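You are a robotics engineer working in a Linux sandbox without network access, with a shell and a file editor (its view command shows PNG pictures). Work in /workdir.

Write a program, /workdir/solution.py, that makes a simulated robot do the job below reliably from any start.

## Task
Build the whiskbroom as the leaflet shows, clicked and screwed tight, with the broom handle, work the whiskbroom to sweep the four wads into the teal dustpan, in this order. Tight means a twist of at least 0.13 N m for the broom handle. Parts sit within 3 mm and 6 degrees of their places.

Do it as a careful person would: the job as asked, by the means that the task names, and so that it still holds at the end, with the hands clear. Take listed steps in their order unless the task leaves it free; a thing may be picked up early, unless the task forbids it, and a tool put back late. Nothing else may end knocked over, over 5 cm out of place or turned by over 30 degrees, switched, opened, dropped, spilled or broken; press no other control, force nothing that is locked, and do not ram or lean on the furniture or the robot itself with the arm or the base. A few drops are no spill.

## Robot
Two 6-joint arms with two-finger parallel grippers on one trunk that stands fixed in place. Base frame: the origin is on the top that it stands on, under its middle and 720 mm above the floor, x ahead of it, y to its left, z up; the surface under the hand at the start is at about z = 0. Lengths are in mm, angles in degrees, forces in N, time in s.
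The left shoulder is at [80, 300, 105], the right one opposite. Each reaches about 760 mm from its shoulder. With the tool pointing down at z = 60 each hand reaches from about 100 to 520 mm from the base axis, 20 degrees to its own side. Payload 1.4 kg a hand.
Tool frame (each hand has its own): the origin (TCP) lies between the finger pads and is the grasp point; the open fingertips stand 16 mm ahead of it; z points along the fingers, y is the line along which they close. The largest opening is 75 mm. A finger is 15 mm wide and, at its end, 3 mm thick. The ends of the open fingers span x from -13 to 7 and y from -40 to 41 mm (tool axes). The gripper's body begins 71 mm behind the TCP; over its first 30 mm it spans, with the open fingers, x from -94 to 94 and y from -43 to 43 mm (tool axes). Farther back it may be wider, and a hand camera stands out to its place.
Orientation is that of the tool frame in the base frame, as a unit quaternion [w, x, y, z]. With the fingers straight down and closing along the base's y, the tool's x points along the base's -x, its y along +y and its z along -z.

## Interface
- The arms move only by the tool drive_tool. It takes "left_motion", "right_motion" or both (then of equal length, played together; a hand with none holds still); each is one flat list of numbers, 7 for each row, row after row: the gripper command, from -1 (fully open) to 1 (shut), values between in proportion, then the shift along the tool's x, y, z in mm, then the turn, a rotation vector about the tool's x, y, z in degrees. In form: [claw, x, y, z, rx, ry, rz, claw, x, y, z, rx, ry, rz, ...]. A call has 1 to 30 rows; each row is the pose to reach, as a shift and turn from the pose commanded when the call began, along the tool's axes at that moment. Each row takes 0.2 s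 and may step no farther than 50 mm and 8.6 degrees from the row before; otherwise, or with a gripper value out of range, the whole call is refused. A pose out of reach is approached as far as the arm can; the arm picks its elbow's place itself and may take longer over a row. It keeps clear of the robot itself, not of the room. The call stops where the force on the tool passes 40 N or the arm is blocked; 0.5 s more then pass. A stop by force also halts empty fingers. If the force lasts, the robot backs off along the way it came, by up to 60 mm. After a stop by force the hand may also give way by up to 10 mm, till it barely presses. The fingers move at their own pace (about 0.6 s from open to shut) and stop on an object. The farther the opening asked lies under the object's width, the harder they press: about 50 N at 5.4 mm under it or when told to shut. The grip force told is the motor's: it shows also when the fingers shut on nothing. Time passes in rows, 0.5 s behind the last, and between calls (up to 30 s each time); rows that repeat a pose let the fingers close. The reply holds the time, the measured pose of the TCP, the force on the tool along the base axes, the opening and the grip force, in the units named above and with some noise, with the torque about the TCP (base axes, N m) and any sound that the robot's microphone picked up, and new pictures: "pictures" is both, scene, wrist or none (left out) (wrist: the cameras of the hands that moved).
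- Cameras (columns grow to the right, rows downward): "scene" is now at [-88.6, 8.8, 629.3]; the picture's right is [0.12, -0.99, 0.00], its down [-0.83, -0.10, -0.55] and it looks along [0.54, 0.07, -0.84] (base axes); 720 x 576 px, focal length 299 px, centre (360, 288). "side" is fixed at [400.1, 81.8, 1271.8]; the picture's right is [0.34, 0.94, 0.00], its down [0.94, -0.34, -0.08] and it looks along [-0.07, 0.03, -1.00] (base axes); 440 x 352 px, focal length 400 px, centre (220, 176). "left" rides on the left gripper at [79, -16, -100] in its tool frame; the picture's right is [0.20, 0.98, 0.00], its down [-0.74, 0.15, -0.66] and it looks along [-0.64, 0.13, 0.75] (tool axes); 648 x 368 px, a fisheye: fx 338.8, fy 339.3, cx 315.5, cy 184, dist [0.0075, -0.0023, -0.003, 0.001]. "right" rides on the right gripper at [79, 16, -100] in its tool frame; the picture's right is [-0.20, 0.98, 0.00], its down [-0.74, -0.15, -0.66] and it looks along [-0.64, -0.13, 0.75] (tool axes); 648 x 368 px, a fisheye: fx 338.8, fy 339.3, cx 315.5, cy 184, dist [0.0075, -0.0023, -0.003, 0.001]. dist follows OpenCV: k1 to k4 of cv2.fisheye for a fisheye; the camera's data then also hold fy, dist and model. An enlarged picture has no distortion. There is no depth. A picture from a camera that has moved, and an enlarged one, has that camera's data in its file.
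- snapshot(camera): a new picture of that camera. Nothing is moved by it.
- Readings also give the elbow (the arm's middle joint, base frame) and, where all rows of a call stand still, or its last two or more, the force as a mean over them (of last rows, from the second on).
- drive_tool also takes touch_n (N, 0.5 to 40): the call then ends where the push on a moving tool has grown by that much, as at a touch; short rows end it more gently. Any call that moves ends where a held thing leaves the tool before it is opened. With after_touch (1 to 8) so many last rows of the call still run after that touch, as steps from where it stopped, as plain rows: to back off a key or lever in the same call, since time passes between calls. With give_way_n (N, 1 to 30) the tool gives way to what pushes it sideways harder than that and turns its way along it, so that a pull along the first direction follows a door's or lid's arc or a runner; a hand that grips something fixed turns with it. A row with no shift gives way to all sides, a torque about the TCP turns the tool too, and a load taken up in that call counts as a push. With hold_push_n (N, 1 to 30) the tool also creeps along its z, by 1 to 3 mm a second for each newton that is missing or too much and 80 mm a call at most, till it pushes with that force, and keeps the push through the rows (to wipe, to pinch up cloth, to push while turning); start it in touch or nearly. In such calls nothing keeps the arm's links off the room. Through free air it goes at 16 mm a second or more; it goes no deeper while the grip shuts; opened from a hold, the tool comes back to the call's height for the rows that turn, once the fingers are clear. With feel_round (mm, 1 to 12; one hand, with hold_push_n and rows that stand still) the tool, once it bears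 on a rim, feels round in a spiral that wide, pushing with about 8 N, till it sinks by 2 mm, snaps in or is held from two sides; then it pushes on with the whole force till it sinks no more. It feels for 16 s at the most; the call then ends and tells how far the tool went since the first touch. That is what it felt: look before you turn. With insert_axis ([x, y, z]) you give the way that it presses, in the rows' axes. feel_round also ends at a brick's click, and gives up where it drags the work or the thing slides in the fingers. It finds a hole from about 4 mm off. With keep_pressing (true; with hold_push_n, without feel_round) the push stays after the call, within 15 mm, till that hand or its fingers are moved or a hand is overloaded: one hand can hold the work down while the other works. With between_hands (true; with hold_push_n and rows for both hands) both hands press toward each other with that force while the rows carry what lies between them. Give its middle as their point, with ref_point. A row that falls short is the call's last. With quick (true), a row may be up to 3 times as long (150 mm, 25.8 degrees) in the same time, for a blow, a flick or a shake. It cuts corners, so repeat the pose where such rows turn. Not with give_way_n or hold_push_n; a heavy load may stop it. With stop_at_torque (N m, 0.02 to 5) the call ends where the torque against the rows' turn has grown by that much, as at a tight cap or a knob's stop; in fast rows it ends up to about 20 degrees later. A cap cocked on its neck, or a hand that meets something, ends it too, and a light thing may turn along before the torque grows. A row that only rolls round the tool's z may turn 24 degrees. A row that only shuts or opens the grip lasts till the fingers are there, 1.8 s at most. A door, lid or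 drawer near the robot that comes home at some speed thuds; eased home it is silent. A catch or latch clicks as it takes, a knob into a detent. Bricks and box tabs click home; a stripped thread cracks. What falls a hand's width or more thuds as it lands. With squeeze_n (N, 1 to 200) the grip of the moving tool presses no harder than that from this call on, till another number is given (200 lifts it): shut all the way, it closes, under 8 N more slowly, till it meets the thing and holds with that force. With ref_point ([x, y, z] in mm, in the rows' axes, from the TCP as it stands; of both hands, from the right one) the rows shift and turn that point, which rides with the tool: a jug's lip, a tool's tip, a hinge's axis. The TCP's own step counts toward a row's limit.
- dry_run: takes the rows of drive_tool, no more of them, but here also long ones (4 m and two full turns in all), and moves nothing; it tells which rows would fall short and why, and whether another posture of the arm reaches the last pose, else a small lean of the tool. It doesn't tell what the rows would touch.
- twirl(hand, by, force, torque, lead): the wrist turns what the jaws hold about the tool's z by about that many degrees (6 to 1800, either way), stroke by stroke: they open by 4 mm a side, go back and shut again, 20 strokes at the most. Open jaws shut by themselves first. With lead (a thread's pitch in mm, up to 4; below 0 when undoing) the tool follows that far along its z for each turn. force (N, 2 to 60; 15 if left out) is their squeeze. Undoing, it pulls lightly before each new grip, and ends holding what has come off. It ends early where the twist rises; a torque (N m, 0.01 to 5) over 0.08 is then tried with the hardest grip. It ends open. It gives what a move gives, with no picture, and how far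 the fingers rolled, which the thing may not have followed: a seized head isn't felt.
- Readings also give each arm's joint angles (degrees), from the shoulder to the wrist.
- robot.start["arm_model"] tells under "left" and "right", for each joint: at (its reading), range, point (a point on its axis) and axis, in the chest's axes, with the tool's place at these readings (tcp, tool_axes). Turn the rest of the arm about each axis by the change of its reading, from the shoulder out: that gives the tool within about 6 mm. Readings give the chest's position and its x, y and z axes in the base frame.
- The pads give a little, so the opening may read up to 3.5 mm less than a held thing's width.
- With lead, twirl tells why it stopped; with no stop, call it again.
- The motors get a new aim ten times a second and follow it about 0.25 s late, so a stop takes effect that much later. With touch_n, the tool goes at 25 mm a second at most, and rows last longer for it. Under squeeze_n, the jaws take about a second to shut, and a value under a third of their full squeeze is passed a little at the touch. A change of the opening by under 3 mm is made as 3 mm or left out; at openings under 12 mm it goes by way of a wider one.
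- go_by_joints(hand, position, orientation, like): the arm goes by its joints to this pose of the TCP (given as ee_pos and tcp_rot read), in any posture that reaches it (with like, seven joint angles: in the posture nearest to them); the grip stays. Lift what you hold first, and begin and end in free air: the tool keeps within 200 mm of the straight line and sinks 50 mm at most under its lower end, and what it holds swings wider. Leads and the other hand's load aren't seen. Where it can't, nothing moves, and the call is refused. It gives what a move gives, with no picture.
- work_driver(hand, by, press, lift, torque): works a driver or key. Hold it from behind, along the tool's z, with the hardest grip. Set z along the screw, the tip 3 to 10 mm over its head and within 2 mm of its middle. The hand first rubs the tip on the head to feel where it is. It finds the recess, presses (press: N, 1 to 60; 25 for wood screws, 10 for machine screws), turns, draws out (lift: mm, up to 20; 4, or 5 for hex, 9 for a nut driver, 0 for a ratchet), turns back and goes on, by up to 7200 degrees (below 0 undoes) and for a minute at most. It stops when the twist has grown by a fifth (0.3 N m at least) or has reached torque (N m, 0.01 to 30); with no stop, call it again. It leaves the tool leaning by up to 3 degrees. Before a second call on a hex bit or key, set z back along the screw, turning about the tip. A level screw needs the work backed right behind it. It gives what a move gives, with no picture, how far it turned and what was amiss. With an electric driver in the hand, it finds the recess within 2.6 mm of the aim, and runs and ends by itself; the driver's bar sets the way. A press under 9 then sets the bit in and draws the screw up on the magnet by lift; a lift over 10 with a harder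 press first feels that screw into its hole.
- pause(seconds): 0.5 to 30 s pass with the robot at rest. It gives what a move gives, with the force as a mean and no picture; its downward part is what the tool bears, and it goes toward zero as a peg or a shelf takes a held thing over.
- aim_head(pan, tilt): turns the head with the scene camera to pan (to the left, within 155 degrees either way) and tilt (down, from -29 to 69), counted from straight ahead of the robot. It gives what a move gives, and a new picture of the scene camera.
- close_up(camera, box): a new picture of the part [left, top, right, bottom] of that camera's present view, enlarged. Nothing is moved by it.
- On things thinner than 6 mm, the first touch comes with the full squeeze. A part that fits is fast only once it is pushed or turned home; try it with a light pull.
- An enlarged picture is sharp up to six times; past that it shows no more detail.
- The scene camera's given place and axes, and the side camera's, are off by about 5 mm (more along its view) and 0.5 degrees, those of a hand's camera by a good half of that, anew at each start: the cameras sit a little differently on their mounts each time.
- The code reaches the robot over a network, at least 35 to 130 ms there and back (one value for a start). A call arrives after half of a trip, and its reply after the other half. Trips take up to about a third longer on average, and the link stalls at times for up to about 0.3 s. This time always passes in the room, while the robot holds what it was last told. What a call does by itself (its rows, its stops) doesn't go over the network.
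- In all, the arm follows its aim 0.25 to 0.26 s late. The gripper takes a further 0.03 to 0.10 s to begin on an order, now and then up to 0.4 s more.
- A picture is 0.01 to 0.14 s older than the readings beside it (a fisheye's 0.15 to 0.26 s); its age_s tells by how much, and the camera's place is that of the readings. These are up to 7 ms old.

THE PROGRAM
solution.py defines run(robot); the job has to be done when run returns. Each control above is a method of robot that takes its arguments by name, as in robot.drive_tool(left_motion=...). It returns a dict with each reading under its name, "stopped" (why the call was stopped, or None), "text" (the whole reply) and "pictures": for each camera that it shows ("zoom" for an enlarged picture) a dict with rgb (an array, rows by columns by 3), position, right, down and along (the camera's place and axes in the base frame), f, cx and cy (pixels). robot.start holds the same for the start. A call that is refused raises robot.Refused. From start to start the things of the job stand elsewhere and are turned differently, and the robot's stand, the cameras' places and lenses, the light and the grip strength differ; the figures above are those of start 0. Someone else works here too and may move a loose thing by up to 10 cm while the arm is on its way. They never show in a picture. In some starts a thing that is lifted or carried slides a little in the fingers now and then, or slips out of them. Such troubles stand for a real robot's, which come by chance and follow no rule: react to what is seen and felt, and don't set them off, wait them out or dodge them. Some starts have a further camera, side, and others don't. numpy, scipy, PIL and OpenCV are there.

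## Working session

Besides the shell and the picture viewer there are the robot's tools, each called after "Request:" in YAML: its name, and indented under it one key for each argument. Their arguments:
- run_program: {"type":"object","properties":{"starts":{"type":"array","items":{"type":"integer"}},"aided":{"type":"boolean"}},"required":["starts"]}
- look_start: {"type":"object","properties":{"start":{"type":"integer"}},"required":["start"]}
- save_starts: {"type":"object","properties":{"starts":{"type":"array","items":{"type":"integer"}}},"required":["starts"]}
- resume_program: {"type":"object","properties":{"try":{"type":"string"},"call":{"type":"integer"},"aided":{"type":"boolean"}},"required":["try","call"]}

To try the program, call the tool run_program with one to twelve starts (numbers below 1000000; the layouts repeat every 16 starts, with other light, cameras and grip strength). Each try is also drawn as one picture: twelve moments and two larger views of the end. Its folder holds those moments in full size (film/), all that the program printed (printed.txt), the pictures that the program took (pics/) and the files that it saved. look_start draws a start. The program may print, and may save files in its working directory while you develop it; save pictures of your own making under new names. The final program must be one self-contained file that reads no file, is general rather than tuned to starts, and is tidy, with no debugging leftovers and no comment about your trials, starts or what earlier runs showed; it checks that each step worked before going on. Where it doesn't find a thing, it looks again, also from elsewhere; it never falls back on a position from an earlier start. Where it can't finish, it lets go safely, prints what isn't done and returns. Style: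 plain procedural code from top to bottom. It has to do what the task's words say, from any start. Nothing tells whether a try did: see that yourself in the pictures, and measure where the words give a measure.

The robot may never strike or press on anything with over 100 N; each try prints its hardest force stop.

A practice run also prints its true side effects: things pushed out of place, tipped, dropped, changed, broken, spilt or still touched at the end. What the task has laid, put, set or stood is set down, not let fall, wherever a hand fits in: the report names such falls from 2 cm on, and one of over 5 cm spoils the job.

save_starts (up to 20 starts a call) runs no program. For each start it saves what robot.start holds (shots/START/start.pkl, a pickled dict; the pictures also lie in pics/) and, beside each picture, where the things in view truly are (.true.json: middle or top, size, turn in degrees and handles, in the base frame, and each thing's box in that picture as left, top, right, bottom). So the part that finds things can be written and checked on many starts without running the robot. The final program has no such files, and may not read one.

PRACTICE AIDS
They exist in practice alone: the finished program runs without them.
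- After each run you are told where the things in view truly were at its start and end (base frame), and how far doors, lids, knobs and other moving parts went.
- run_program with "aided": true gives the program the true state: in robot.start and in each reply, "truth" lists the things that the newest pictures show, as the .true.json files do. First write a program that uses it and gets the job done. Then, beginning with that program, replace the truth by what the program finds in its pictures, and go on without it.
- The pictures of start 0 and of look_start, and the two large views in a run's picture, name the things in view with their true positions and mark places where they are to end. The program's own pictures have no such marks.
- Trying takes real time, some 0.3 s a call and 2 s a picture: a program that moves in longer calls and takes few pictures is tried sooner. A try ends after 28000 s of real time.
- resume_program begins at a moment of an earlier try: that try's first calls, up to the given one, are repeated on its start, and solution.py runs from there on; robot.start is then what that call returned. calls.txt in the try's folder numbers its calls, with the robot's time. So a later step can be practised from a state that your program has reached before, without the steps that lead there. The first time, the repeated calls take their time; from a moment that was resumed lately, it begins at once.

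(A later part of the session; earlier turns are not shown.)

```bash
cd /workdir && ls -lt /tmp/*.txt /tmp/w* v/*.txt 2>/dev/null | head -20; ls runs | tail -30; sed -n 1,200p runs/049_start282/log.txt | cut -c1-200 | sed -n 1,90p
```

```text
-rw-r--r-- 1 agent agent  2104 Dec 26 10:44 v/w3a.txt
-rw-r--r-- 1 agent agent  1740 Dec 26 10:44 v/w3b.txt
-rw-r--r-- 1 agent agent 17016 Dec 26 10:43 v/w2c.txt
-rw-r--r-- 1 agent agent  9298 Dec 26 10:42 v/w2b.txt
-rw-r--r-- 1 agent agent  7718 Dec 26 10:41 v/w2a.txt
-rw-r--r-- 1 agent agent  4326 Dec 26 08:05 v/q3b.txt
-rw-r--r-- 1 agent agent  4326 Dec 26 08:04 v/q3a.txt
-rw-r--r-- 1 agent agent  6183 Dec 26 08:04 v/s6a.txt
-rw-r--r-- 1 agent agent  6183 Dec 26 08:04 v/s6b.txt
-rw-r--r-- 1 agent agent  1966 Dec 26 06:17 /tmp/o2.txt
-rw-r--r-- 1 agent agent   299 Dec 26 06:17 /tmp/s6.txt
-rw-r--r-- 1 agent agent  4326 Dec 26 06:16 /tmp/q3.txt
-rw-r--r-- 1 agent agent  1045 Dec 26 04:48 v/o1.txt
-rw-r--r-- 1 agent agent   870 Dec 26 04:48 v/o2.txt
-rw-r--r-- 1 agent agent  1085 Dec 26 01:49 /tmp/a.txt
-rw-r--r-- 1 agent agent  2158 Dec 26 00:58 /tmp/q3_b1.txt
-rw-r--r-- 1 agent agent  2181 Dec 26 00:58 /tmp/q3_b2.txt
-rw-r--r-- 1 agent agent  2205 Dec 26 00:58 /tmp/q3_a1.txt
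-rw-r--r-- 1 agent agent  2199 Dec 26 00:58 /tmp/q3_a2.txt
-rw-r--r-- 1 agent agent  3957 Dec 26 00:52 /tmp/b.txt
045_start250
045_start251
045_start252
045_start254
045_start255
046_start211
047_start256
047_start257
047_start259
047_start261
047_start263
047_start266
047_start267
047_start269
048_start258
048_start260
048_start262
048_start264
048_start265
048_start268
048_start270
048_start271
049_start262
049_start275
049_start278
049_start280
049_start281
049_start282
049_start283
049_start285
[54 t=98 cpu=17] best_pose collar (array([ -72.2, -408.1,   14.5]), 'tilt', 90, 'yaw', 90, np.float64(0.44))
[54 t=98 cpu=19] best_pose collar (array([ -21.9, -380.7,    0. ]), 'tilt', 0, 'yaw', 51, np.float64(0.72))
[54 t=98 cpu=20] best_pose collar (array([ -21.9, -380.7,    0. ]), 'tilt', 0, 'yaw', 32, np.float64(0.73))
[54 t=98 cpu=21] best_pose collar (array([ -21.9, -380.7,    0. ]), 'tilt', 0, 'yaw', 10, np.float64(0.73))
[54 t=98 cpu=27] best_pose cap (array([ -20.5, -380.3,    1. ]), 'tilt', 5, 'yaw', 178, np.float64(0.54))
[54 t=98 cpu=35] best_pose cap (array([ -74.5, -405.6,    0. ]), 'tilt', 0, 'yaw', -171, np.float64(0.65))
[54 t=98 cpu=36] best_pose shoulder (array([ 152.2, -257.9,   -8.5]), 'tilt', 41, 'yaw', 178, np.float64(0.23))
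[54 t=98 cpu=37] best_pose shoulder (array([ 152.3, -263.1,  -11.5]), 'tilt', 39, 'yaw', -175, np.float64(0.25))
[54 t=98 cpu=38] best_pose shoulder (array([ 138.4, -278.5,    1.5]), 'tilt', 38, 'yaw', -3, np.float64(0.24))
[54 t=98 cpu=39] best_pose shoulder (array([-121.9, -191.7,   27.5]), 'tilt', 94, 'yaw', -5, np.float64(0.62))
[54 t=98 cpu=41] best_pose sleeve (array([  77. , -262.8,    9.1]), 'tilt', 82, 'yaw', 178, np.float64(0.49))
[54 t=98 cpu=42] best_pose sleeve (array([  30.3, -263.1,   13.6]), 'tilt', 91, 'yaw', 125, np.float64(0.68))
[54 t=98 cpu=43] best_pose sleeve (array([  77. , -262.9,   12.6]), 'tilt', 89, 'yaw', 115, np.float64(0.65))
[55 t=127 cpu=43] CHECKPOINT ready 321 MB 09:49
[56 t=129 cpu=43] plan_move left tuft 1 ('h0 l39 lo', np.float64(24.4), array([  0., -13.,  35.]), np.True_)
[56 t=129 cpu=43] plan_move left tuft 1 ('h0 l39 lo', np.float64(24.4), array([  0., -13.,  35.]), np.True_)
[62 t=138 cpu=43] settle 1 [ 0.3 -0.1 -1.3] [-0.1 -0.   0.1]
[63 t=139 cpu=43] take left tuft 1 [23.5, 75.0]
[72 t=153 cpu=46] check_hold [ 2.   0.1 -0.1  0.1 -0.8 -0.5] at [  2.  -12.8 126.3] share 0.79 [0.75, 0.8]
[76 t=163 cpu=46] settle 3 [-0.2 -0.2  0.2] [-0.   0.1 -0. ]
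[78 t=163 cpu=47] check_hold [ 0.6  0.1 -0.4  0.   0.3 -0.3] at [ -0.1 -12.9 116.6] share 0.78 [0.72, 0.85]
[81 t=166 cpu=47] check_hold [-1.1 -0.1 -0.1  0.   0.6 -0.6] at [ -2.5 -11.5 100.9] share 0.76 [0.82, 0.83]
[84 t=173 cpu=47] settle 2 [-0.2  0.1  0.2] [-0.1 -0.1 -0.2]
[86 t=173 cpu=48] check_hold [ 0.4  0.  -0.1 -0.   0.4 -0.1] at [  0.6 -13.  115.3] share 0.78 [0.69, 0.84]
[89 t=176 cpu=50] check_hold [ 0.4  0.1  0.2 -0.  -0.1 -0.4] at [ -0.  -12.6  94.4] share 0.72 [0.9, 0.84]
[96 t=191 cpu=50] settle 1 [-0.  -1.3  1.4] [-0.3  0.  -0.3]
[97 t=194 cpu=50] KEY heard snap
[97 t=194 cpu=50] HEARD snap
[97 t=194 cpu=50] push left True
[99 t=196 cpu=50] CHECKPOINT tuft 1 402 MB 09:51
[99 t=196 cpu=50] plan_move left tuft 2 ('h0 l33 lo', np.float64(24.4), array([  0., -38.,  35.]), np.True_)
[100 t=201 cpu=51] plan_move left tuft 2 ('h0 l33 lo', np.float64(24.4), array([  0., -38.,  35.]), np.True_)
[101 t=205 cpu=51] plan_move right tuft 2 ('h90 l60 lo', np.float64(18.0), array([  0., -38.,  35.]), np.True_)
[101 t=205 cpu=51] plan_move right tuft 2 ('h90 l60 lo', np.float64(18.0), array([  0., -38.,  35.]), np.True_)
[107 t=215 cpu=51] settle 1 [-0.   0.  -0.1] [-0.4  0.2 -0.2]
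[108 t=216 cpu=51] take right tuft 2 [0.0, 16.8]
[110 t=225 cpu=51] KEY stopped in row 25 (right hand) the held thing left the tool; the commanded pose is now the measured one
[110 t=225 cpu=51] HEARD thud
[110 t=225 cpu=51] STOP stopped in row 25 (right hand): the held thing left the tool; the commanded pose is now the measured one [array([ 28.,  16.,  76.,  44.,  41., -43.])]
[110 t=225 cpu=51] PRINT the right arm did not get through: stopped in row 25 (right hand): the held thing left the tool; the commanded pose is now the measured one 
[111 t=226 cpu=51] get_clear left None
[112 t=227 cpu=51] get_clear right None
[127 t=247 cpu=56] best_pose tuft 2 (array([14.5, 22.9, 10.3]), 'tilt', 90, 'yaw', 136, np.float64(0.53))
[127 t=247 cpu=57] best_pose tuft 2 (array([59. , 60.3, 16.6]), 'tilt', 75, 'yaw', -37, np.float64(0.44))
[127 t=247 cpu=59] best_pose tuft 2 (array([57.2, 60.2, 11.4]), 'tilt', 74, 'yaw', -39, np.float64(0.44))
[127 t=247 cpu=60] best_pose tuft 2 (array([14.5, 23.3,  9.8]), 'tilt', 90, 'yaw', 131, np.float64(0.52))
[127 t=247 cpu=60] search tuft 2 
[128 t=257 cpu=61] PRINT neither hand found a way to take the tuft 2 
[129 t=259 cpu=61] get_clear left None
[130 t=260 cpu=61] get_clear right None
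[142 t=276 cpu=65] best_pose tuft 2 (array([152.3, 126. ,  -0.2]), 'tilt', 23, 'yaw', 20, np.float64(0.23))
[142 t=276 cpu=66] best_pose tuft 2 (array([135.9, 143.9,   9.6]), 'tilt', 59, 'yaw', -13, np.float64(0.21))
[142 t=276 cpu=68] best_pose tuft 2 (array([14.4, 18.4, 16.6]), 'tilt', 94, 'yaw', -162, np.float64(0.67))
[142 t=276 cpu=69] best_pose tuft 2 (array([152.9, 104.9,   7.6]), 'tilt', 34, 'yaw', -180, np.float64(0.26))
[142 t=276 cpu=69] search tuft 2 
[143 t=286 cpu=71] PRINT neither hand found a way to take the tuft 2 
[144 t=288 cpu=71] get_clear left None
[145 t=289 cpu=71] get_clear right None
[157 t=304 cpu=75] best_pose tuft 2 (array([63.7, 67.5,  8.6]), 'tilt', 82, 'yaw', -162, np.float64(0.6))
[157 t=304 cpu=76] best_pose tuft 2 (array([161.4, 106.7,   6.8]), 'tilt', 88, 'yaw', 83, np.float64(0.25))
[157 t=304 cpu=76] search tuft 2 
[158 t=315 cpu=78] PRINT neither hand found a way to take the tuft 2 
[159 t=316 cpu=78] get_clear left None
[160 t=318 cpu=78] get_clear right None
[172 t=335 cpu=82] best_pose tuft 2 (array([155.4, 152.8,   6.4]), 'tilt', 87, 'yaw', 45, np.float64(0.24))
[172 t=335 cpu=83] best_pose tuft 2 (array([15. , 18. , 15.7]), 'tilt', 92, 'yaw', 163, np.float64(0.66))
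[172 t=335 cpu=84] best_pose tuft 2 (array([161.1, 111.2,   6.1]), 'tilt', 88, 'yaw', 97, np.float64(0.23))
[172 t=335 cpu=85] best_pose tuft 2 (array([155. , 149.2,   6.1]), 'tilt', 88, 'yaw', -5, np.float64(0.24))
[172 t=335 cpu=85] search tuft 2 
[173 t=345 cpu=86] PRINT neither hand found a way to take the tuft 2 
[174 t=346 cpu=86] get_clear left None
[175 t=348 cpu=86] get_clear right None
[188 t=365 cpu=91] best_pose tuft 2 (array([60.6, 64. , 12.6]), 'tilt', 80, 'yaw', -48, np.float64(0.53))
[188 t=365 cpu=93] best_pose tuft 2 (array([58.2, 62.1, 14.5]), 'tilt', 65, 'yaw', -62, np.float64(0.5))
[188 t=365 cpu=94] best_pose tuft 2 (array([173.3,  82.9,  11.6]), 'tilt', 78, 'yaw', -156, np.float64(0.22))
[188 t=365 cpu=95] best_pose tuft 2 (array([149. , 117.6,   9. ]), 'tilt', 83, 'yaw', 109, np.float64(0.28))
[188 t=365 cpu=95] search tuft 2 
[189 t=377 cpu=96] PRINT neither hand found a way to take the tuft 2 
[190 t=378 cpu=96] get_clear left None
[191 t=380 cpu=96] get_clear right None
[203 t=395 cpu=101] best_pose tuft 2 (array([14.9, 18. , 15.4]), 'tilt', 93, 'yaw', -176, np.float64(0.6))
[203 t=395 cpu=102] best_pose tuft 2 (array([186.1,  71.6,   7.8]), 'tilt', 89, 'yaw', 103, np.float64(0.24))
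[203 t=395 cpu=103] best_pose tuft 2 (array([58.8, 66.8, 12.2]), 'tilt', 90, 'yaw', -34, np.float64(0.16))
[203 t=395 cpu=104] best_pose tuft 2 (array([ 114.4, -164.8,   50.8]), 'tilt', 48, 'yaw', 22, np.float64(-0.2))
[203 t=395 cpu=104] search tuft 2 
[205 t=411 cpu=105] PRINT neither hand found a way to take the tuft 2 
[206 t=413 cpu=105] get_clear left None
[207 t=414 cpu=106] get_clear right None
[220 t=432 cpu=110] best_pose tuft 2 (array([143.9, 126.8,  19.7]), 'tilt', 50, 'yaw', 50, np.float64(0.11))
[220 t=432 cpu=111] best_pose tuft 2 (array([151. , 119.3,  23.8]), 'tilt', 47, 'yaw', 22, np.float64(0.1))
```

```bash
cd /workdir && cat src/60_start.py; cat dev/s6.py; cat dev/s4.py | head -40; cat dev/ck.py
```

```text
# ---------------------------------------------------------------- getting ready

PARTS_MIDDLE = np.array([-50, -270, 12.0])
LOOSE = ["shoulder", "sleeve", "collar", "cap"]


def begin(robot):
    """Set up what is known of the arms and the room before anything is seen."""
    world.clear()
    world.update({"robot": robot, "reading": robot.start, "things": {}, "margin": 25.0, "built": ["bar"], "heard": "",
                  "last seen": {name: PARTS_MIDDLE for name in PARTS}, "in holder": {"handle", *TUFTS}, "searches": 0,
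                  "put on": None, "tried": []})
    for hand in SIDE:
        lens = robot.start["pictures"][hand]
        camera = shift(lens["position"])
        camera[:3, :3] = np.array([lens["right"], lens["down"], lens["along"]]).T
        left, _, right = np.linalg.svd(camera[:3, :3])
        camera[:3, :3] = left @ right
        arms[hand] = {"calibration": CALIBRATION_GUESS.copy(), "doubt": np.diag(CALIBRATION_DOUBT ** 2), "fixes": [],
                      "aim": read_joints(hand), "lag": np.zeros(6), "pull": np.zeros(6), "claw": -1.0,
                      "watching": False, "first": read_joints(hand),
                      "mount": inverse(read_pose(hand)) @ camera, "load": np.zeros((0, 4)),
                      "lens": (lens["f"], (lens["cx"], lens["cy"]), lens["rgb"].shape[:2])}
    put_thing("table", [block((-900, 900), (-900, 1200), (-700, 0))])
    put_thing("mat", [MAT])
    put_thing("posts", POSTS + [SPARE_PEG])
    put_thing("parts' space", [block((-260, 130), (-410, -110), (0, 130))])
    put_thing("dustpan's space", [block((-220, 330), (320, 720), (0, 80))])
    put_part("bar", np.eye(4))
    put_thing("holders", HOLDER_BLOCKS)
    for name, (x, y) in zip(TUFTS, HOLDERS):
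        put_part(name, shift(x, y, MAT_TOP))
    put_part("handle", shift(HANDLE_PEG))
    put_room("left")
    world["grips"] = all_grips()


# Joint angles from which each hand's camera sees the mat and the jig, well above everything.
SURVEY = {"left": [(40, -3, 87, 79, 92, 24), (51, 29, 53, 81, 99, 64), (12, -5, 109, 45, 42, 56),
                   (22, 16, 80, 81, 72, -34), (65, 3, 96, 75, 120, -103), (76, -47, 135, 46, 123, -98)],
          "right": [(53, 9, 79, 78, 93, 32), (44, 31, 48, 80, 95, 80), (-11, -13, 109, 72, 36, 2),
                    (28, 20, 74, 77, 36, -18), (73, 10, 93, 84, 125, -80), (55, -22, 110, 68, 102, -106)]}


def put_room(hand):
    """Note the fixed surroundings and the space behind the jig, which are known from the robot's foot."""
    base = base_pose(arms[hand]["calibration"])
    first = arms[hand]["first"]
    base[:3, 3] += tool_at(hand, first)[:3, 3] - carry(base, links(hand, first)[-1][:3, 3])
    jig = inverse(base)[0, 3]
    put_thing("room", [block((jig + 290, 900), (-900, 1200), (0, 900)), box(30, 30, 0, 700), box(55, 55, 0, 40)], base)
    put_thing("furniture", [block((-900, -175), (-900, 60), (0, 900))], base)
    put_thing("wall", WALL, base @ shift(0, NEAREST_WALL, 0))
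    put_thing("edge's space", [block((-300, 900), (770, 900), (0, 20))], base)
    put_thing("cloth's space", [solid([(jig + x, y, z) for x, z in ((95, 0), (95, 70), (200, 115), (290, 115), (290, 0))
                                       for y in (100, 335)])], base)
    put_thing("leaflet's space", [solid([(x, y, z) for x, z in ((450, 0), (620, 275), (700, 0), (700, 275))
                                         for y in (-480, 110)])], base)


def find_kit(hand):
    """Look at the kit from several sides until the arm knows where it stands."""
    views = []
    for joints in SURVEY[hand]:
        travel(hand, np.array(joints, float))
        rest(hand)
        views.append(take_picture(hand))
        views[-1]["fixed"] = fix_on_kit(views[-1])
    for view in views:
        view["fixed"] = view["fixed"] or fix_on_kit(view)
    if sum(view["fixed"] for view in views) < 3:
        raise Trouble(f"the {hand} camera did not find the kit")
    learn_grey(hand, [view for view in views if view["fixed"]])
    put_room(hand)
    world["survey"] = views


def rise():
    """Lift both hands out from among the things."""
    for hand in SIDE:
        play(hand, timed(hand, [arms[hand]["aim"], arms[hand]["aim"] - (0, 22, 0, 0, 0, 0)], 0.7))


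def park(hand):
    if np.abs(arms[hand]["aim"] - PARKED[hand]).max() > 1:
        travel(hand, PARKED[hand])


def find_loose_parts():
    """Find the leaflet and the parts that lie about."""
    wide = []
    for toward in ((0.3, 0.1, -1), (0.1, -0.6, -1), (0.7, 0.5, -1)):
        go_to_look("right", PARTS_MIDDLE, 250, 330, toward, slack=15)
        wide.append(take_picture("right", PARTS_MIDDLE, 250))
        fix_on_kit(wide[-1])
    find_leaflet(world["survey"] + wide)
    find_wall(wide)
    find_parts(LOOSE, wide, PARTS_MIDDLE, 260)
    world["things"].pop("parts' space", None)
    world["margin"] = 12.0


# stress test of plans for disturbed parts: s6 seed0 seed1
exec(open('dev/s4.py').read().split("if __name__")[0])
RUNS=sorted(r[5:] for r in glob.glob('runs/04[45]*'))
def stage(run,name):
    load_ck(run,'ready')
    if 'wall' not in world['things']:
        put_room('right'); world['things'].pop("leaflet's space")
        if run.endswith('139'): put_thing('wall',WALL,pose_of('room')@shift(0,-504,0))
    if os.environ.get('CHEST'): put_thing("furniture's space", [block((-900, -175), (-900, 60), (0, 900))], pose_of('room'))
    for h in SIDE: set_joints(h,PARKED[h],40)
    for n in ORDER[:ORDER.index(name)]: put_part(n,seat_of(n))
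def disturb(name,r,far=100,tumble=False):
    others=all_solids((name,'table','mat')+UNSEEN); pts=skin(PARTS[name]['shape'],6); p0=pose_of(name)
    while True:
        d=r.uniform(30,far)*np.exp(2j*np.pi*r.random()); p=shift(d.real,d.imag,0)@p0
        if tumble:
            rests=PARTS[name]['rests']; p=shift(*middle_of(name,p)[:2],0)@turn_z(r.uniform(0,360))@rests[r.integers(len(rests))]
        p=shift(0,0,-height_over_ground(name,p))@p
        if gaps(others,carry(p,pts)).min()>5: return p
if __name__=='__main__':
  bad=0; n=0; keep=[]
  for seed in range(int(sys.argv[1]),int(sys.argv[2])):
    r=np.random.default_rng(seed); run=RUNS[seed%len(RUNS)]; name=['shoulder','collar','sleeve','cap'][seed//len(RUNS)%4]
    stage(run,name)
    if len(sys.argv)<4 or sys.argv[3]!='still': put_part(name,disturb(name,r,tumble='tumble' in sys.argv))
    t=time.time(); near='left' if middle_of(name,pose_of(name))[1]>0 else 'right'
    c=effort(near,name,seat_station(name)); c=c if c<1000 else effort(OTHER[near],name,seat_station(name)); n+=1; bad+=c>1000
    P=carry(pose_of(name),skin(PARTS[name]['shape'],6)); G={k:gaps(t_['planes'],P).min() for k,t_ in world['things'].items() if k not in(name,'table','mat')}; k=min(G,key=G.get)
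    if c>30 or 'still' in sys.argv: print(seed,run,name,middle_of(name,pose_of(name)).round(),'base',carry(inverse(pose_of('room')),middle_of(name,pose_of(name))).round()[:2],'tilt %.0f'%angle_between(pose_of(name)[:3,2],UP),'cost %.0f'%c,'nearest',k,round(G[k]),'%.0fs'%(time.time()-t),flush=True)
  print(bad,'of',n)
# why no plan: s4 RUN ck name
exec(open('dev/ck.py').read())
def terms(hand,joints,but,width):
    own=robot_balls(hand,joints,width); other=robot_balls(OTHER[hand],read_joints(OTHER[hand]),40); other=np.vstack([other[other[:,3]>0],other[other[:,3]==0][::12]+(0,0,0,8)])
    foot,ac=10,sum(len(g) for _,g in LINK_BALLS); gb=lambda a,b:(cdist(a[:,:3],b[:,:3])-a[:,3:]-b[:,3]).min(); free,cam=own[foot:],own[ac:ac+1]
    T={n:(gaps(t['planes'],free[:,:3])-free[:,3]).min() for n,t in world['things'].items() if n not in but}
    T.update(arms=gb(own,other)-36,wrist=wrist_reach(joints)-55,camfoot=gb(cam,own[:foot]),handfoot=gb(own[ac+1:],own[:foot])-10,camarm=gb(cam,own[foot:ac])+15)
    k=min(T,key=T.get); return k,round(T[k])
if __name__=='__main__':
  load_ck(sys.argv[1],sys.argv[2]); name=sys.argv[3]
  for h in SIDE: set_joints(h,PARKED[h],40)
  ways=world['grips'][name]; print(pose_of(name).round(2))
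  for hand in SIDE:
    here=lifting_station(name); goal=seat_station(name)
    for label,place in(('here',here),('goal',goal)):
        A=hopeful_costs(hand,name,place); out=[]
        for k in np.argsort(A,axis=None)[:int(sys.argv[4])]:
            t,g=np.unravel_index(k,A.shape)
            if np.isinf(A[t,g]): break
            tool=place['pose']@ways['twins'][t]@ways['tools'][g]; w=ways['widths'][g]
            js=[joints_for(hand,p) for p in [tool,backed(tool)]+[m@tool for m in place['moves']]]
            out.append('%s w%.0f %.1f %s'%(tf(tool),w,A[t,g],[None if j is None else terms(hand,j,(name,'table','mat'),w+15) for j in js]))
        print(hand,label,np.isfinite(A).sum()); print('\n'.join(out))
exec(open('/workdir/dev/lib.py').read())
from scipy.spatial.transform import Rotation as Rot
def set_joints(h,j,w=40):
    T=links(h,j)[-1]; world['reading'].update({h+'_ee_pos':T[:3,3],h+'_tcp_rot':Rot.from_matrix(T[:3,:3]).as_quat()[[3,0,1,2]],h+'_width':w}); arms[h]['aim']=np.array(j,float)
def load_ck(run,name):
    n,done,a,w,t=pickle.load(open(glob.glob(f'/workdir/runs/{run}*/ck_{name}.pkl')[0],'rb'))
    arms.clear(); arms.update(a); world.clear(); world.update(w); world['reading']={'t':0}
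    for h in SIDE: set_joints(h,arms[h]['aim'])
    if 'GRIPS_' not in globals(): globals()['GRIPS_']=all_grips()
    world['grips']=GRIPS_; world.setdefault('tried',[]); put_thing('table',[block((-900,900),(-900,1200),(-700,0))])
    return t
def tf(T): return 'h%.0f l%.0f %s'%(heading(T[:3,2]),angle_between(T[:3,2],-UP),'lo' if T[2,0]<0 else 'hi')
```

```bash
cd /workdir && cat v/w3a.txt v/w3b.txt | sort -n; ls runs/049_start282 runs/049_start282/pics | head -40; sed -n 105,130p runs/049_start282/calls.txt | cut -c1-160
```

```text
1 cap jig [-47.  92.  24.] 52 skew (6, -15, 0, 60, 0) 0s
4 cap behind [ 74. -66.  13.] -9 roll (6, 30, 0, 24, -15) 2s
4 collar behind [ 74. -66.  14.] -9 roll (6, 30, 0, 24, -15) 1s
4 shoulder behind [ 74. -66.  24.] -9 NONE None 2s
4 sleeve behind [ 74. -66.  13.] -9 roll (24, 30, 0, 24, -15) 3s
5 cap behind [35. 41. 21.] -174 NONE None 2s
5 collar behind [35. 41. 24.] -174 roll (6, -15, 180, 0, 15) 1s
5 sleeve behind [35. 41. 22.] -174 NONE None 5s
9 tuft 3 holders [ 11. 274.  21.] -140 skew (58, -30, 180, 12, 0) 1s
10 tuft 5 jig [-46. -53.  17.] -112 skew (75, -30, 0, -12, 0) 1s
12 tuft 4 behind [ 75. -30.   8.] 65 skew (58, 30, 180, 60, 0) 0s
13 tuft 6 far side [ 65. 304.   8.] 103 cloth (40, 0, 180, -12, 0) 2s
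14 cap far side [  43. -120.   12.] -107 square (6, 0, 180, 48, 0) 0s
15 tuft 6 jig [-30. -49.  17.] -101 skew (92, -45, 0, 0, 0) 2s
16 tuft 4 open [-69. -70.  21.] 35 square (40, 0, 0, 24, 0) 0s
18 tuft 6 open [-57. -59.  21.] 23 square (40, 0, 0, 36, 0) 0s
21 collar behind upright
21 sleeve behind upright
21 tuft 2 far side [ 78. 174.   8.] 71 cloth (40, 0, 0, -12, 0) 2s
28 collar behind [49. 69. 14.] -84 NONE None 1s
28 handle behind [49. 69. 11.] -84 square (6, 0, 180, 0, 0) 0s
28 sleeve behind [49. 69. 13.] -84 NONE None 3s
28 tuft 4 far side [ 58. 212.  12.] -78 cloth (40, 0, 0, 0, 0) 2s
32 tuft 6 holders [  2. 298.  21.] -102 square (58, 0, 0, 12, 0) 0s
34 tuft 1 behind [54. -8. 17.] -126 cloth (58, 15, 0, 60, 0) 1s
39 tuft 6 far side [ 73. 170.   8.] -85 cloth (40, 0, 0, 12, 0) 2s
41 tuft 4 behind [48. 37. 12.] 94 roll (23, 0, 180, 36, 15) 4s
42 tuft 1 holders [-164.  300.   21.] -176 NONE None 8s
50 tuft 5 far side [ 43. 120.  21.] -100 square (40, 0, 0, 36, 0) 0s
52 tuft 6 open [-57. -61.  21.] -62 square (40, 0, 0, 36, 0) 0s
55 tuft 6 open [-171.   96.   21.] 32 square (40, 0, 0, -12, 0) 0s
58 tuft 4 behind [ 47. -51.  17.] 110 NONE None 8s
62 tuft 3 holders [  4. 279.  21.] 95 skew (40, 15, 180, -24, 0) 1s
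64 tuft 4 behind [ 50. -74.  12.] -95 skew (92, 30, 0, -24, 0) 2s
65 tuft 2 jig [-45.  47.  17.] 82 skew (40, -30, 180, -36, 0) 2s
69 tuft 1 holders [-188.  175.   17.] -77 skew (23, 15, 0, 60, 0) 2s
74 tuft 2 far side [ 81. 217.  12.] 95 cloth (40, 0, 0, 0, 0) 2s
77 tuft 1 jig [-36.  -8.  21.] 30 square (40, 0, 0, 48, 0) 0s
78 tuft 5 behind [ 66. 108.   8.] -59 skew (40, -15, 0, 60, 0) 1s
82 tuft 5 behind [ 49. -19.  12.] -97 roll (58, 15, 0, 60, 15) 3s
85 tuft 5 far side [ 56. 223.   8.] 83 square (40, 0, 180, -12, 0) 0s
90 tuft 4 open [ -74. -110.   21.] -43 square (40, 0, 0, 12, 0) 0s
91 tuft 5 far side [ 65. 234.   8.] 105 skew (92, -15, 180, 12, 0) 1s
93 tuft 6 jig [-38.  83.  21.] 67 square (23, 0, 180, -36, 0) 0s
94 tuft 1 far side [ 31. 193.  16.] 16 square (40, 0, 0, 12, 0) 0s
95 tuft 3 open [-75.  90.  21.] -32 square (40, 0, 0, 24, 0) 0s
99 tuft 6 holders [-18. 129.  21.] 13 square (6, 0, 0, 36, 0) 0s
100 tuft 5 holders [-110.  154.   21.] 119 square (40, 0, 180, 0, 0) 0s
101 tuft 2 holders [-89. 220.  21.] 123 skew (40, 30, 180, 36, 0) 1s
108 tuft 1 jig [-13. -60.  21.] 36 square (6, 0, 0, 48, 0) 0s
109 tuft 4 far side [ 34. 293.  12.] -42 cloth (75, 0, 0, -12, 0) 2s
112 tuft 2 far side [ 46. 225.  16.] 6 square (23, 0, 0, 12, 0) 0s
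116 tuft 2 far side [ 56. 292.  16.] -18 cloth (92, 0, 0, 0, 0) 2s
119 tuft 3 holders [ 15. 234.  21.] -38 square (40, 0, 0, 0, 0) 0s
124 tuft 6 far side [ 30. 297.  21.] 179 roll (40, 0, 180, 12, -15) 3s
125 tuft 3 open [-52.  54.  21.] -25 square (40, 0, 0, 36, 0) 0s
128 tuft 5 open [-58.  72.  21.] 55 square (40, 0, 0, 36, 0) 0s
135 tuft 3 holders [-111.  268.   21.] -95 square (40, 0, 0, -12, 0) 0s
139 tuft 3 far side [ 54. 209.  16.] 29 square (6, 0, 0, 12, 0) 0s
141 tuft 3 behind [  89. -109.   12.] -25 square (23, 0, 0, -12, 0) 0s
148 tuft 1 holders [-82. 287.  21.] -140 skew (75, -30, 180, 12, 0) 1s
runs/049_start282:
calls.txt
ck_ready.pkl
ck_tuft1.pkl
data.pkl
film
film.png
log.txt
pics
printed.txt
solution.py

runs/049_start282/pics:
000_left.json
000_left.png
000_right.json
000_right.png
000_scene.json
000_scene.png
000_side.json
000_side.png
006_zoom.json
006_zoom.png
010_zoom.json
010_zoom.png
014_zoom.json
014_zoom.png
018_zoom.json
018_zoom.png
023_zoom.json
023_zoom.png
028_zoom.json
028_zoom.png
033_zoom.json
033_zoom.png
038_zoom.json
038_zoom.png
042_zoom.json
042_zoom.png
046_zoom.json
105 212.2 s close_up
106 213.9 s drive_tool
107 215.3 s drive_tool
108 216.2 s drive_tool
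109 218.5 s drive_tool
110 224.6 s drive_tool
111 225.7 s pause
112 226.9 s pause
113 231.2 s drive_tool
114 231.9 s go_by_joints
115 235.9 s drive_tool
116 237.0 s pause
117 237.1 s close_up
118 237.2 s close_up
119 240.1 s drive_tool
120 241.2 s pause
121 242.2 s pause
122 242.3 s close_up
123 242.4 s close_up
124 245.7 s drive_tool
125 246.7 s pause
126 246.8 s close_up
127 246.9 s close_up
128 256.8 s drive_tool
129 258.9 s pause
130 260.0 s pause
```

```bash
cd /workdir && cat src/45_parts.py
```

```text
# ---------------------------------------------------------------- finding parts

# Bounds on the three tones of each colour.
COLOURS = {"teal": ((-3, -0.35, -2.5), (-0.28, 0.12, 1)),
           "orange": ((0.25, 0.49, -1.3), (0.52, 1.0, 0.8)),
           "brown": ((0.24, 0.48, -1.8), (0.6, 1.1, 0.25)),
           "black": ((-0.25, -0.25, -4), (0.3, 0.32, -0.62)),
           "slate": ((-0.14, -0.14, -1.8), (0.16, 0.18, -0.18)),
           "white": ((-0.08, -0.09, 0.12), (0.15, 0.16, 2)),
           "amber": ((0.37, 0.5, -1.3), (0.72, 1.1, 0.9)),
           "red": ((0.66, -0.2, -1.6), (1.6, 0.32, 0.9)),
           "purple": ((0.1, -1.0, -1.6), (0.6, -0.28, 0.9)),
           "green": ((-1.1, 0.24, -1.6), (-0.3, 0.9, 0.9)),
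           "wood": ((0.1, 0.2, -2.5), (0.6, 1.1, 1.2))}
WARM = {"orange", "brown", "amber"}
GROUND = ("table", "mat", "room", "wall", "leaflet")


def learn_grey(hand, views):
    """Note how the mat looks to the hand's camera."""
    points = np.mgrid[-200:20:10, -120:120:10, MAT_TOP:MAT_TOP + 1].reshape(3, -1).T
    samples = [np.zeros((0, 3))]
    for view in views:
        pixels = project(view, points)
        seen = in_picture(view, pixels) & ~hidden(all_solids(UNSEEN) + own_gripper(view), view["camera"][:3, 3], points)
        samples.append(sample(view["rgb"], pixels[seen]))
    arms[hand]["grey"] = np.log(np.median(np.vstack(samples), 0) + 4)


def likeness(view, colour, points):
    """From -1 to 1, how much the picture has this colour where it shows the points; 0 outside it."""
    pixels = project(view, points)
    low, high = COLOURS[colour]
    seen = sample(tones(view), pixels)
    return np.clip((np.minimum(seen - low, high - seen) / (0.05, 0.07, 0.2)).min(-1), -1, 1) * in_picture(view, pixels)


def screens_in(view, but):
    """The solids of all things and of both hands, by name."""
    solids = {name: thing["planes"] for name, thing in world["things"].items() if name not in UNSEEN}
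    return {name: planes for name, planes in {**solids, **view["hands"]}.items() if name not in but}


def evidence(view, name, colour, points):
    """How much the picture speaks for a part at the points, given that known things may be in the way."""
    values = likeness(view, colour, points)
    eye = view["camera"][:3, 3]
    beyond = eye + unit(points - eye) * (np.linalg.norm(points - eye, axis=1)[:, None] + 400)
    for other, planes in screens_in(view, GROUND + (name,)).items():
        alike = (WARM if colour in WARM else {colour}) & set(
            PARTS[other]["colours"] if other in PARTS else ["black", "slate"] * (other in SIDE))
        doubtful = np.flatnonzero(values != 0 if alike else values < 0)
        values[doubtful[hidden(planes, eye, beyond[doubtful])]] = 0
    return values


def ground_level(points):
    """The height of the table, the mat or a holder under points."""
    flat = np.asarray(points)[..., :2]
    tops = [(body["corners"].min(0), body["corners"].max(0)) for body in [MAT] + HOLDER_BLOCKS]
    return np.max([high[2] * ((flat > low[:2]) & (flat < high[:2])).all(-1) for low, high in tops], 0)


def middle_of(name, pose):
    return carry(pose, PARTS[name]["centre"])


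def likely_places(name, views, centre, radius):
    """A few places on the table or the mat round a centre where the pictures agree on the part's colour."""
    part = PARTS[name]
    grid = np.moveaxis(np.mgrid[-radius:radius:6, -radius:radius:6], 0, -1) + np.asarray(centre[:2], float)
    flat = grid.reshape(-1, 2)
    votes = np.zeros(len(flat))
    for height in {round(carry(rest, part["centre"])[2] / 8) * 8 for rest in part["rests"]}:
        points = np.c_[flat, ground_level(flat) + height]
        some = np.flatnonzero(sum(likeness(view, part["colours"][0], points) > 0 for view in views) >= min(2, len(views)))
        some = some[gaps(all_solids(UNSEEN + (name, "table", "mat")), points[some]) > 0]
        votes[some] = np.maximum(votes[some], sum(evidence(view, name, part["colours"][0], points[some]) for view in views))
    votes = cv2.GaussianBlur(votes.reshape(grid.shape[:2]), (0, 0), part["radius"] / 20).ravel()
    places = []
    least = max(0.2, votes.max() / 4)
    while len(places) < 4 and votes.max() > least:
        places.append(flat[votes.argmax()])
        votes[np.linalg.norm(flat - places[-1], axis=1) < max(20, part["radius"] / 2)] = 0
    return places


def patches(name, views, centre):
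    """Small pictures of the evidence for a part round a place, all to the same scale."""
    part = PARTS[name]
    out = []
    for view in views:
        eye = view["camera"][:3, 3]
        far = length(centre - eye)
        patch = {"camera": frame(eye, centre - eye, view["camera"][:3, 0]), "centre": np.array([40.0, 40.0]),
                 "f": 40 * far / (1.3 * part["radius"] + 10)}
        points = eye + far * rays_through(patch, np.mgrid[0:80, 0:80].T.reshape(-1, 2))
        maps = {colour: evidence(view, name, colour, points).reshape(80, 80) for colour in set(part["colours"])}
        patch["maps"] = np.array([np.zeros((80, 80))] + [maps[colour] for colour in part["colours"]])
        if max(values.max() for values in maps.values()) > 0:
            out.append(patch)
    return out


def silhouette(name, patch, pose):
    """Which of the part's solids, counted from 1, each pixel of a patch shows."""
    labels = np.zeros((80, 80), np.uint8)
    for i, body in enumerate(PARTS[name]["shape"]):
        corners = np.clip(project(patch, carry(pose, body["corners"])), -999, 999) * 16
        cv2.fillConvexPoly(labels, cv2.convexHull(corners.astype(np.int32)), i + 1, shift=4)
    return labels


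def colour_score(name, small, pose):
    return sum(np.take_along_axis(patch["maps"], silhouette(name, patch, pose)[None], 0).sum() for patch in small)


def colour_match(name, views, pose):
    """From 0 to 1, how well the part's outline at a pose matches the blots of its colour."""
    match, either = 0.0, 30.0
    for patch in patches(name, views, middle_of(name, pose)):
        labels = silhouette(name, patch, pose)
        inside = np.take_along_axis(patch["maps"], labels[None], 0)
        around = patch["maps"].max(0)[(cv2.dilate(labels, np.ones((9, 9))) > 0) & (labels == 0)]
        match, either = match + inside.clip(0).sum(), either + np.abs(inside).sum() + around.sum()
    return match / either


def climb(name, small, pose, axes):
    """Shift and turn a pose along some of the six axes for as long as the colours fit better."""
    part = PARTS[name]
    best = colour_score(name, small, pose)
    for step in (0.24, 0.12, 0.06, 0.03, 0.015):
        better = True
        while better:
            better = False
            for change in np.vstack([np.eye(6)[axes], -np.eye(6)[axes]]) * np.repeat([part["radius"], 80], 3) * step:
                trial = nudged(pose @ shift(part["centre"]), change) @ shift(-part["centre"])
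                score = colour_score(name, small, trial)
                if score > best + 0.5:
                    pose, best, better = trial, score, True
    return best, pose


def ring_lines(eye):
    """The inner and the outer outline of the cap's ring as seen from an eye in the cap's frame."""
    core = carry(RING, circle(6, 0))
    across = 1.75 * unit(np.cross(np.roll(core, 1, 0) - np.roll(core, -1, 0), eye - core))
    return np.vstack([outline(core + across), outline(core - across)])


def visible_lines(name, pose, eye):
    """The outline and the sharp edges that a part at a pose turns toward the eye, and which of them bound bristles."""
    eye = carry(inverse(pose), eye)
    lines, bristly = [PARTS[name]["lines"]], [False]
    for body, colour in zip(PARTS[name]["shape"], PARTS[name]["colours"]):
        edges = body["edges"]
        facing = ((eye - edges[:, :1]) * body["faces"]).sum(2) > 0
        sharp = (body["faces"][:, 0] * body["faces"][:, 1]).sum(1) < 0.65
        if colour == "brown":
            edges = edges[(facing[:, 0] != facing[:, 1]) & (np.abs(edges[:, 0, 2] - edges[:, 1, 2]) > 20)]
            leftward = np.cross(eye - edges[:, 0], edges[:, 1] - edges[:, 0])
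            inside_left = (leftward * (body["corners"].mean(0) - edges[:, 0])).sum(1) > 0
            lines.append(np.where(inside_left[:, None, None], edges, edges[:, ::-1]))
        else:
            lines.append(ring_lines(eye) if "ring" in body else edges[(facing[:, 0] != facing[:, 1]) | (facing[:, 0] & sharp)])
        bristly.append(colour == "brown")
    return carry(pose, np.vstack(lines)), np.repeat(bristly, [len(some) for some in lines])


def fit_edges(views, poses, about, doubt, reach, close=0.5):
    """Move parts, given as poses by name, together until their edges lie on those in the pictures.

    doubt is how far they may be off along and round the axes of the pose about, and reach
    how far to search. Gives the motion and the share of the expected edges that were found that close.
    """
    def motion(change):
        return about @ nudged(np.eye(4), change) @ inverse(about)

    change = np.zeros(6)
    scales = [view["f"] / length(about[:3, 3] - view["camera"][:3, 3]) for view in views]
    for span in (reach, reach / 2, 2.4 * close, 1.4 * close):
        moved = {name: motion(change) @ pose for name, pose in poses.items()}
        own = [placed_planes([body], pose)[0] for name, pose in moved.items() for body in PARTS[name]["shape"] if "ring" not in body]
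        finds = []
        for view, scale in zip(views, scales):
            lines, bristly = map(np.concatenate, zip(*(visible_lines(*part, view["camera"][:3, 3]) for part in moved.items())))
            screens = own + sum(screens_in(view, poses).values(), [])
            finds.append(find_edges(view, lines, screens, max(2.0, span * scale), together=span > 2.4 * close, bristly=bristly))
        count = sum(len(find[0]) for find in finds)
        if count < 8:
            return np.eye(4), 0.0
        back, noise = inverse(motion(change)), 0.3 * math.sqrt(1 + count / 20)

        def misfit(x):
            return np.concatenate([((project(view, carry(motion(change + x) @ back, points)) - pixels) * across).sum(1)
                                   / scale / noise for view, scale, (points, pixels, across, _) in zip(views, scales, finds)])

        step, error, _ = robust_fit(misfit, 6, span / 2.5 / noise, lambda x: (change + x) / doubt)
        change = change + step
    return motion(change), (np.abs(error) * noise < close).sum() / sum(find[3] for find in finds)


def refit(name, views, pose):
    """Fit a resting part to its edges; one that stands nearly upright is taken to stand straight."""
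    centre, radius = PARTS[name]["centre"], PARTS[name]["radius"]
    close = max(0.5, radius / 110)
    motion, share = fit_edges(views, {name: pose}, shift(carry(pose, centre)), np.array([9, 9, 4, 6, 6, 12.0]), 6 * close, close)
    pose = motion @ pose
    if angle_between(pose[:3, 2], UP) < max(80 / radius, 2.5):
        pose = frame(carry(pose, centre), UP, pose[:3, 0]) @ shift(-centre)
        pose[2, 3] *= name != "dustpan"
        doubt = np.array([3, 3, 0.1 if name == "dustpan" else 2, 0.1, 0.1, 8])
        motion, share = fit_edges(views, {name: pose}, shift(carry(pose, centre)), doubt, 3 * close, close)
        pose = motion @ pose
    return pose, share


def height_over_ground(name, pose):
    corners = carry(pose, np.vstack([body["corners"] for body in PARTS[name]["shape"]]))
    return (corners[:, 2] - ground_level(corners)).min()


def best_pose(name, views, place, guesses=()):
    """The pose of a part that rests near a place, however it is turned, and how well that fits from 0 to 1."""
    part = PARTS[name]
    foot = np.r_[place[:2], ground_level(place)]
    small = patches(name, views, carry(guesses[0] if guesses else shift(foot) @ part["rests"][-1], part["centre"]))
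    starts = [*guesses]
    for rest in part["rests"]:
        seeds = [shift(foot) @ turn_z(yaw) @ rest for yaw in range(0, 360, 20)]
        seeds.sort(key=lambda seed: -colour_score(name, small, seed))
        trials = sorted((climb(name, small, seed, [0, 1, 5]) for seed in seeds[:4]), key=lambda trial: -trial[0])
        starts += [start for _, pose in trials[:2] for start in (pose, climb(name, small, pose, list(range(6)))[1])]
    most = max([1] + [colour_score(name, small, start) for start in starts])

    def judged(start):
        pose, share = refit(name, views, start)
        floating = np.clip((abs(height_over_ground(name, pose)) - 2) / 25, 0, 0.4)
        if any(length(middle_of(name, pose) - middle_of(name, guess)) < 3 for guess in guesses):
            floating = 0
        return share - floating + colour_score(name, small, pose) / most, share - floating, pose

    results = sorted(map(judged, starts), key=lambda result: -result[0])
    if name == "cap":
        results += [judged(pose @ turn_z(spin)) for _, _, pose in results[:2] for spin in range(0, 180, 15)]
    _, share, pose = max(results, key=lambda result: result[0])
    sunk = -height_over_ground(name, pose)
    return shift(0, 0, sunk * (0 < sunk < 4)) @ pose, (share + colour_match(name, views, pose)) / 2


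def find_parts(names, views, centre, radius):
    """Note where the pictures show these parts; of parts with one colour, the best fits are taken first."""
    for name in names:
        world["things"].pop(name, None)
    for colour in COLOURS:
        results = []
        for name in [name for name in names if PARTS[name]["colours"][0] == colour]:
            tried = []
            for place in likely_places(name, views, centre, radius):
                if all(length(place - other) > PARTS[name]["radius"] for other in tried):
                    pose, fit = best_pose(name, views, place)
                    results.append((fit, name, pose))
                    tried += [middle_of(name, pose)[:2]] * int(fit > 0.6)
        taken = {}
        for fit, name, pose in sorted(results, key=lambda result: -result[0]):
            if fit > 0.45 and name not in taken and all(length(middle_of(name, pose) - other) > 15 for other in taken.values()):
                taken[name] = middle_of(name, pose)
                put_part(name, pose)


def find_leaflet(views):
    """Find the leaflet, which leans back behind the jig, by its white margin against the table."""
    along = np.arange(-200, 201, 25)
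    paper = [(0.72 * z, y, z) for z in (3, 15) for y in along] + [(0.72 * z, y, z) for z in (20, 35, 50) for y in (-205, 205)]
    beside = [(x, y, 0) for x in (-3, -18) for y in along] + [(0.72 * z, y, z) for z in (20, 35, 50) for y in (-216, 216)]
    signs = np.repeat([1, -1], [len(paper), len(beside)])
    chance = np.random.default_rng(0)
    mean, spread = np.array([100, -200, 0.0]), np.array([35, 50, 4.0])
    for count in (3000, 500, 300, 300):
        trials = mean + spread * chance.normal(size=(count, 3))
        points = np.array([carry(shift(x, y, 0) @ turn_z(yaw), paper + beside) for x, y, yaw in trials])
        scores = sum(likeness(view, "white", points).clip(0) @ signs for view in views)
        best = trials[np.argsort(-scores)[:12]]
        mean, spread = best.mean(0), 1.5 * best.std(0) + (0.5, 2, 0.2)
    if scores.max() > 40:
        put_thing("leaflet", LEAFLET, shift(*mean[:2], 0) @ turn_z(mean[2]))
        world["things"].pop("leaflet's space", None)


def find_wall(views):
    """Move the wall on the right out to a little short of where the pictures show the table top to end."""
    ys = np.arange(-400, -640, -4)
    points = carry(pose_of("room"), [(x, y, 0) for y in ys for x in range(250, 451, 20)])
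    wood = sum(evidence(view, "wall", "wood", points) for view in views).reshape(len(ys), -1).sum(1)
    put_thing("wall", WALL, pose_of("room") @ shift(0, min(NEAREST_WALL, ys[np.cumsum(wood).argmax()] + 28), 0))
```

```bash
cd /workdir && python - <<'E'
from PIL import Image
ims=[Image.open(f'runs/049_start{s}/pics/000_scene.png') for s in (282,275,278,280)]
W,H=ims[0].size
o=Image.new('RGB',(2*W,2*H))
for i,im in enumerate(ims): o.paste(im,(i%2*W,i//2*H))
o.save('v/a.png')
E
grep -h "plan_move.*tuft.*21.0" runs/*/log.txt | head -5; grep -n "choose_hand\|take(\|fetch(" src/*.py; cat src/10_math.py | sed -n 1,130p | grep -n "^def \|^import\|^from"
```

```text
src/70_fetch.py:86:def take(hand, name, tool, width):
src/70_fetch.py:184:def choose_hand(name, goal):
src/70_fetch.py:204:def fetch(hand, name, goal):
src/70_fetch.py:213:        take(hand, name, tool, width)
src/70_fetch.py:365:        world["hand"] = choose_hand(name, seat_station(name))
src/70_fetch.py:366:        fetch(world["hand"], name, seat_station(name))
src/70_fetch.py:437:        take(hand, name, *plan_move(hand, name, here, here)[:2])
src/80_sweep.py:209:                fetch("left", "dustpan", station(pose))
src/80_sweep.py:218:    fetch("left", "broom", station(middle, *ends))
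8:import math
10:import cv2
11:import numpy as np
12:from scipy.ndimage import minimum_filter1d
13:from scipy.optimize import least_squares
14:from scipy.spatial import ConvexHull
15:from scipy.spatial.distance import cdist
35:def unit(v):
40:def length(v):
44:def wrap(angle, period=360.0):
48:def heading(v):
52:def angle_between(a, b):
56:def shift(x, y=None, z=None):
62:def turn(vector):
68:def turn_x(angle):
72:def turn_y(angle):
76:def turn_z(angle):
80:def turn_vector(pose):
90:def inverse(pose):
97:def carry(pose, points):
101:def nudged(pose, change):
109:def change_between(a, b):
114:def frame(origin, z, x):
123:def leaning(point, toward, lean):
```

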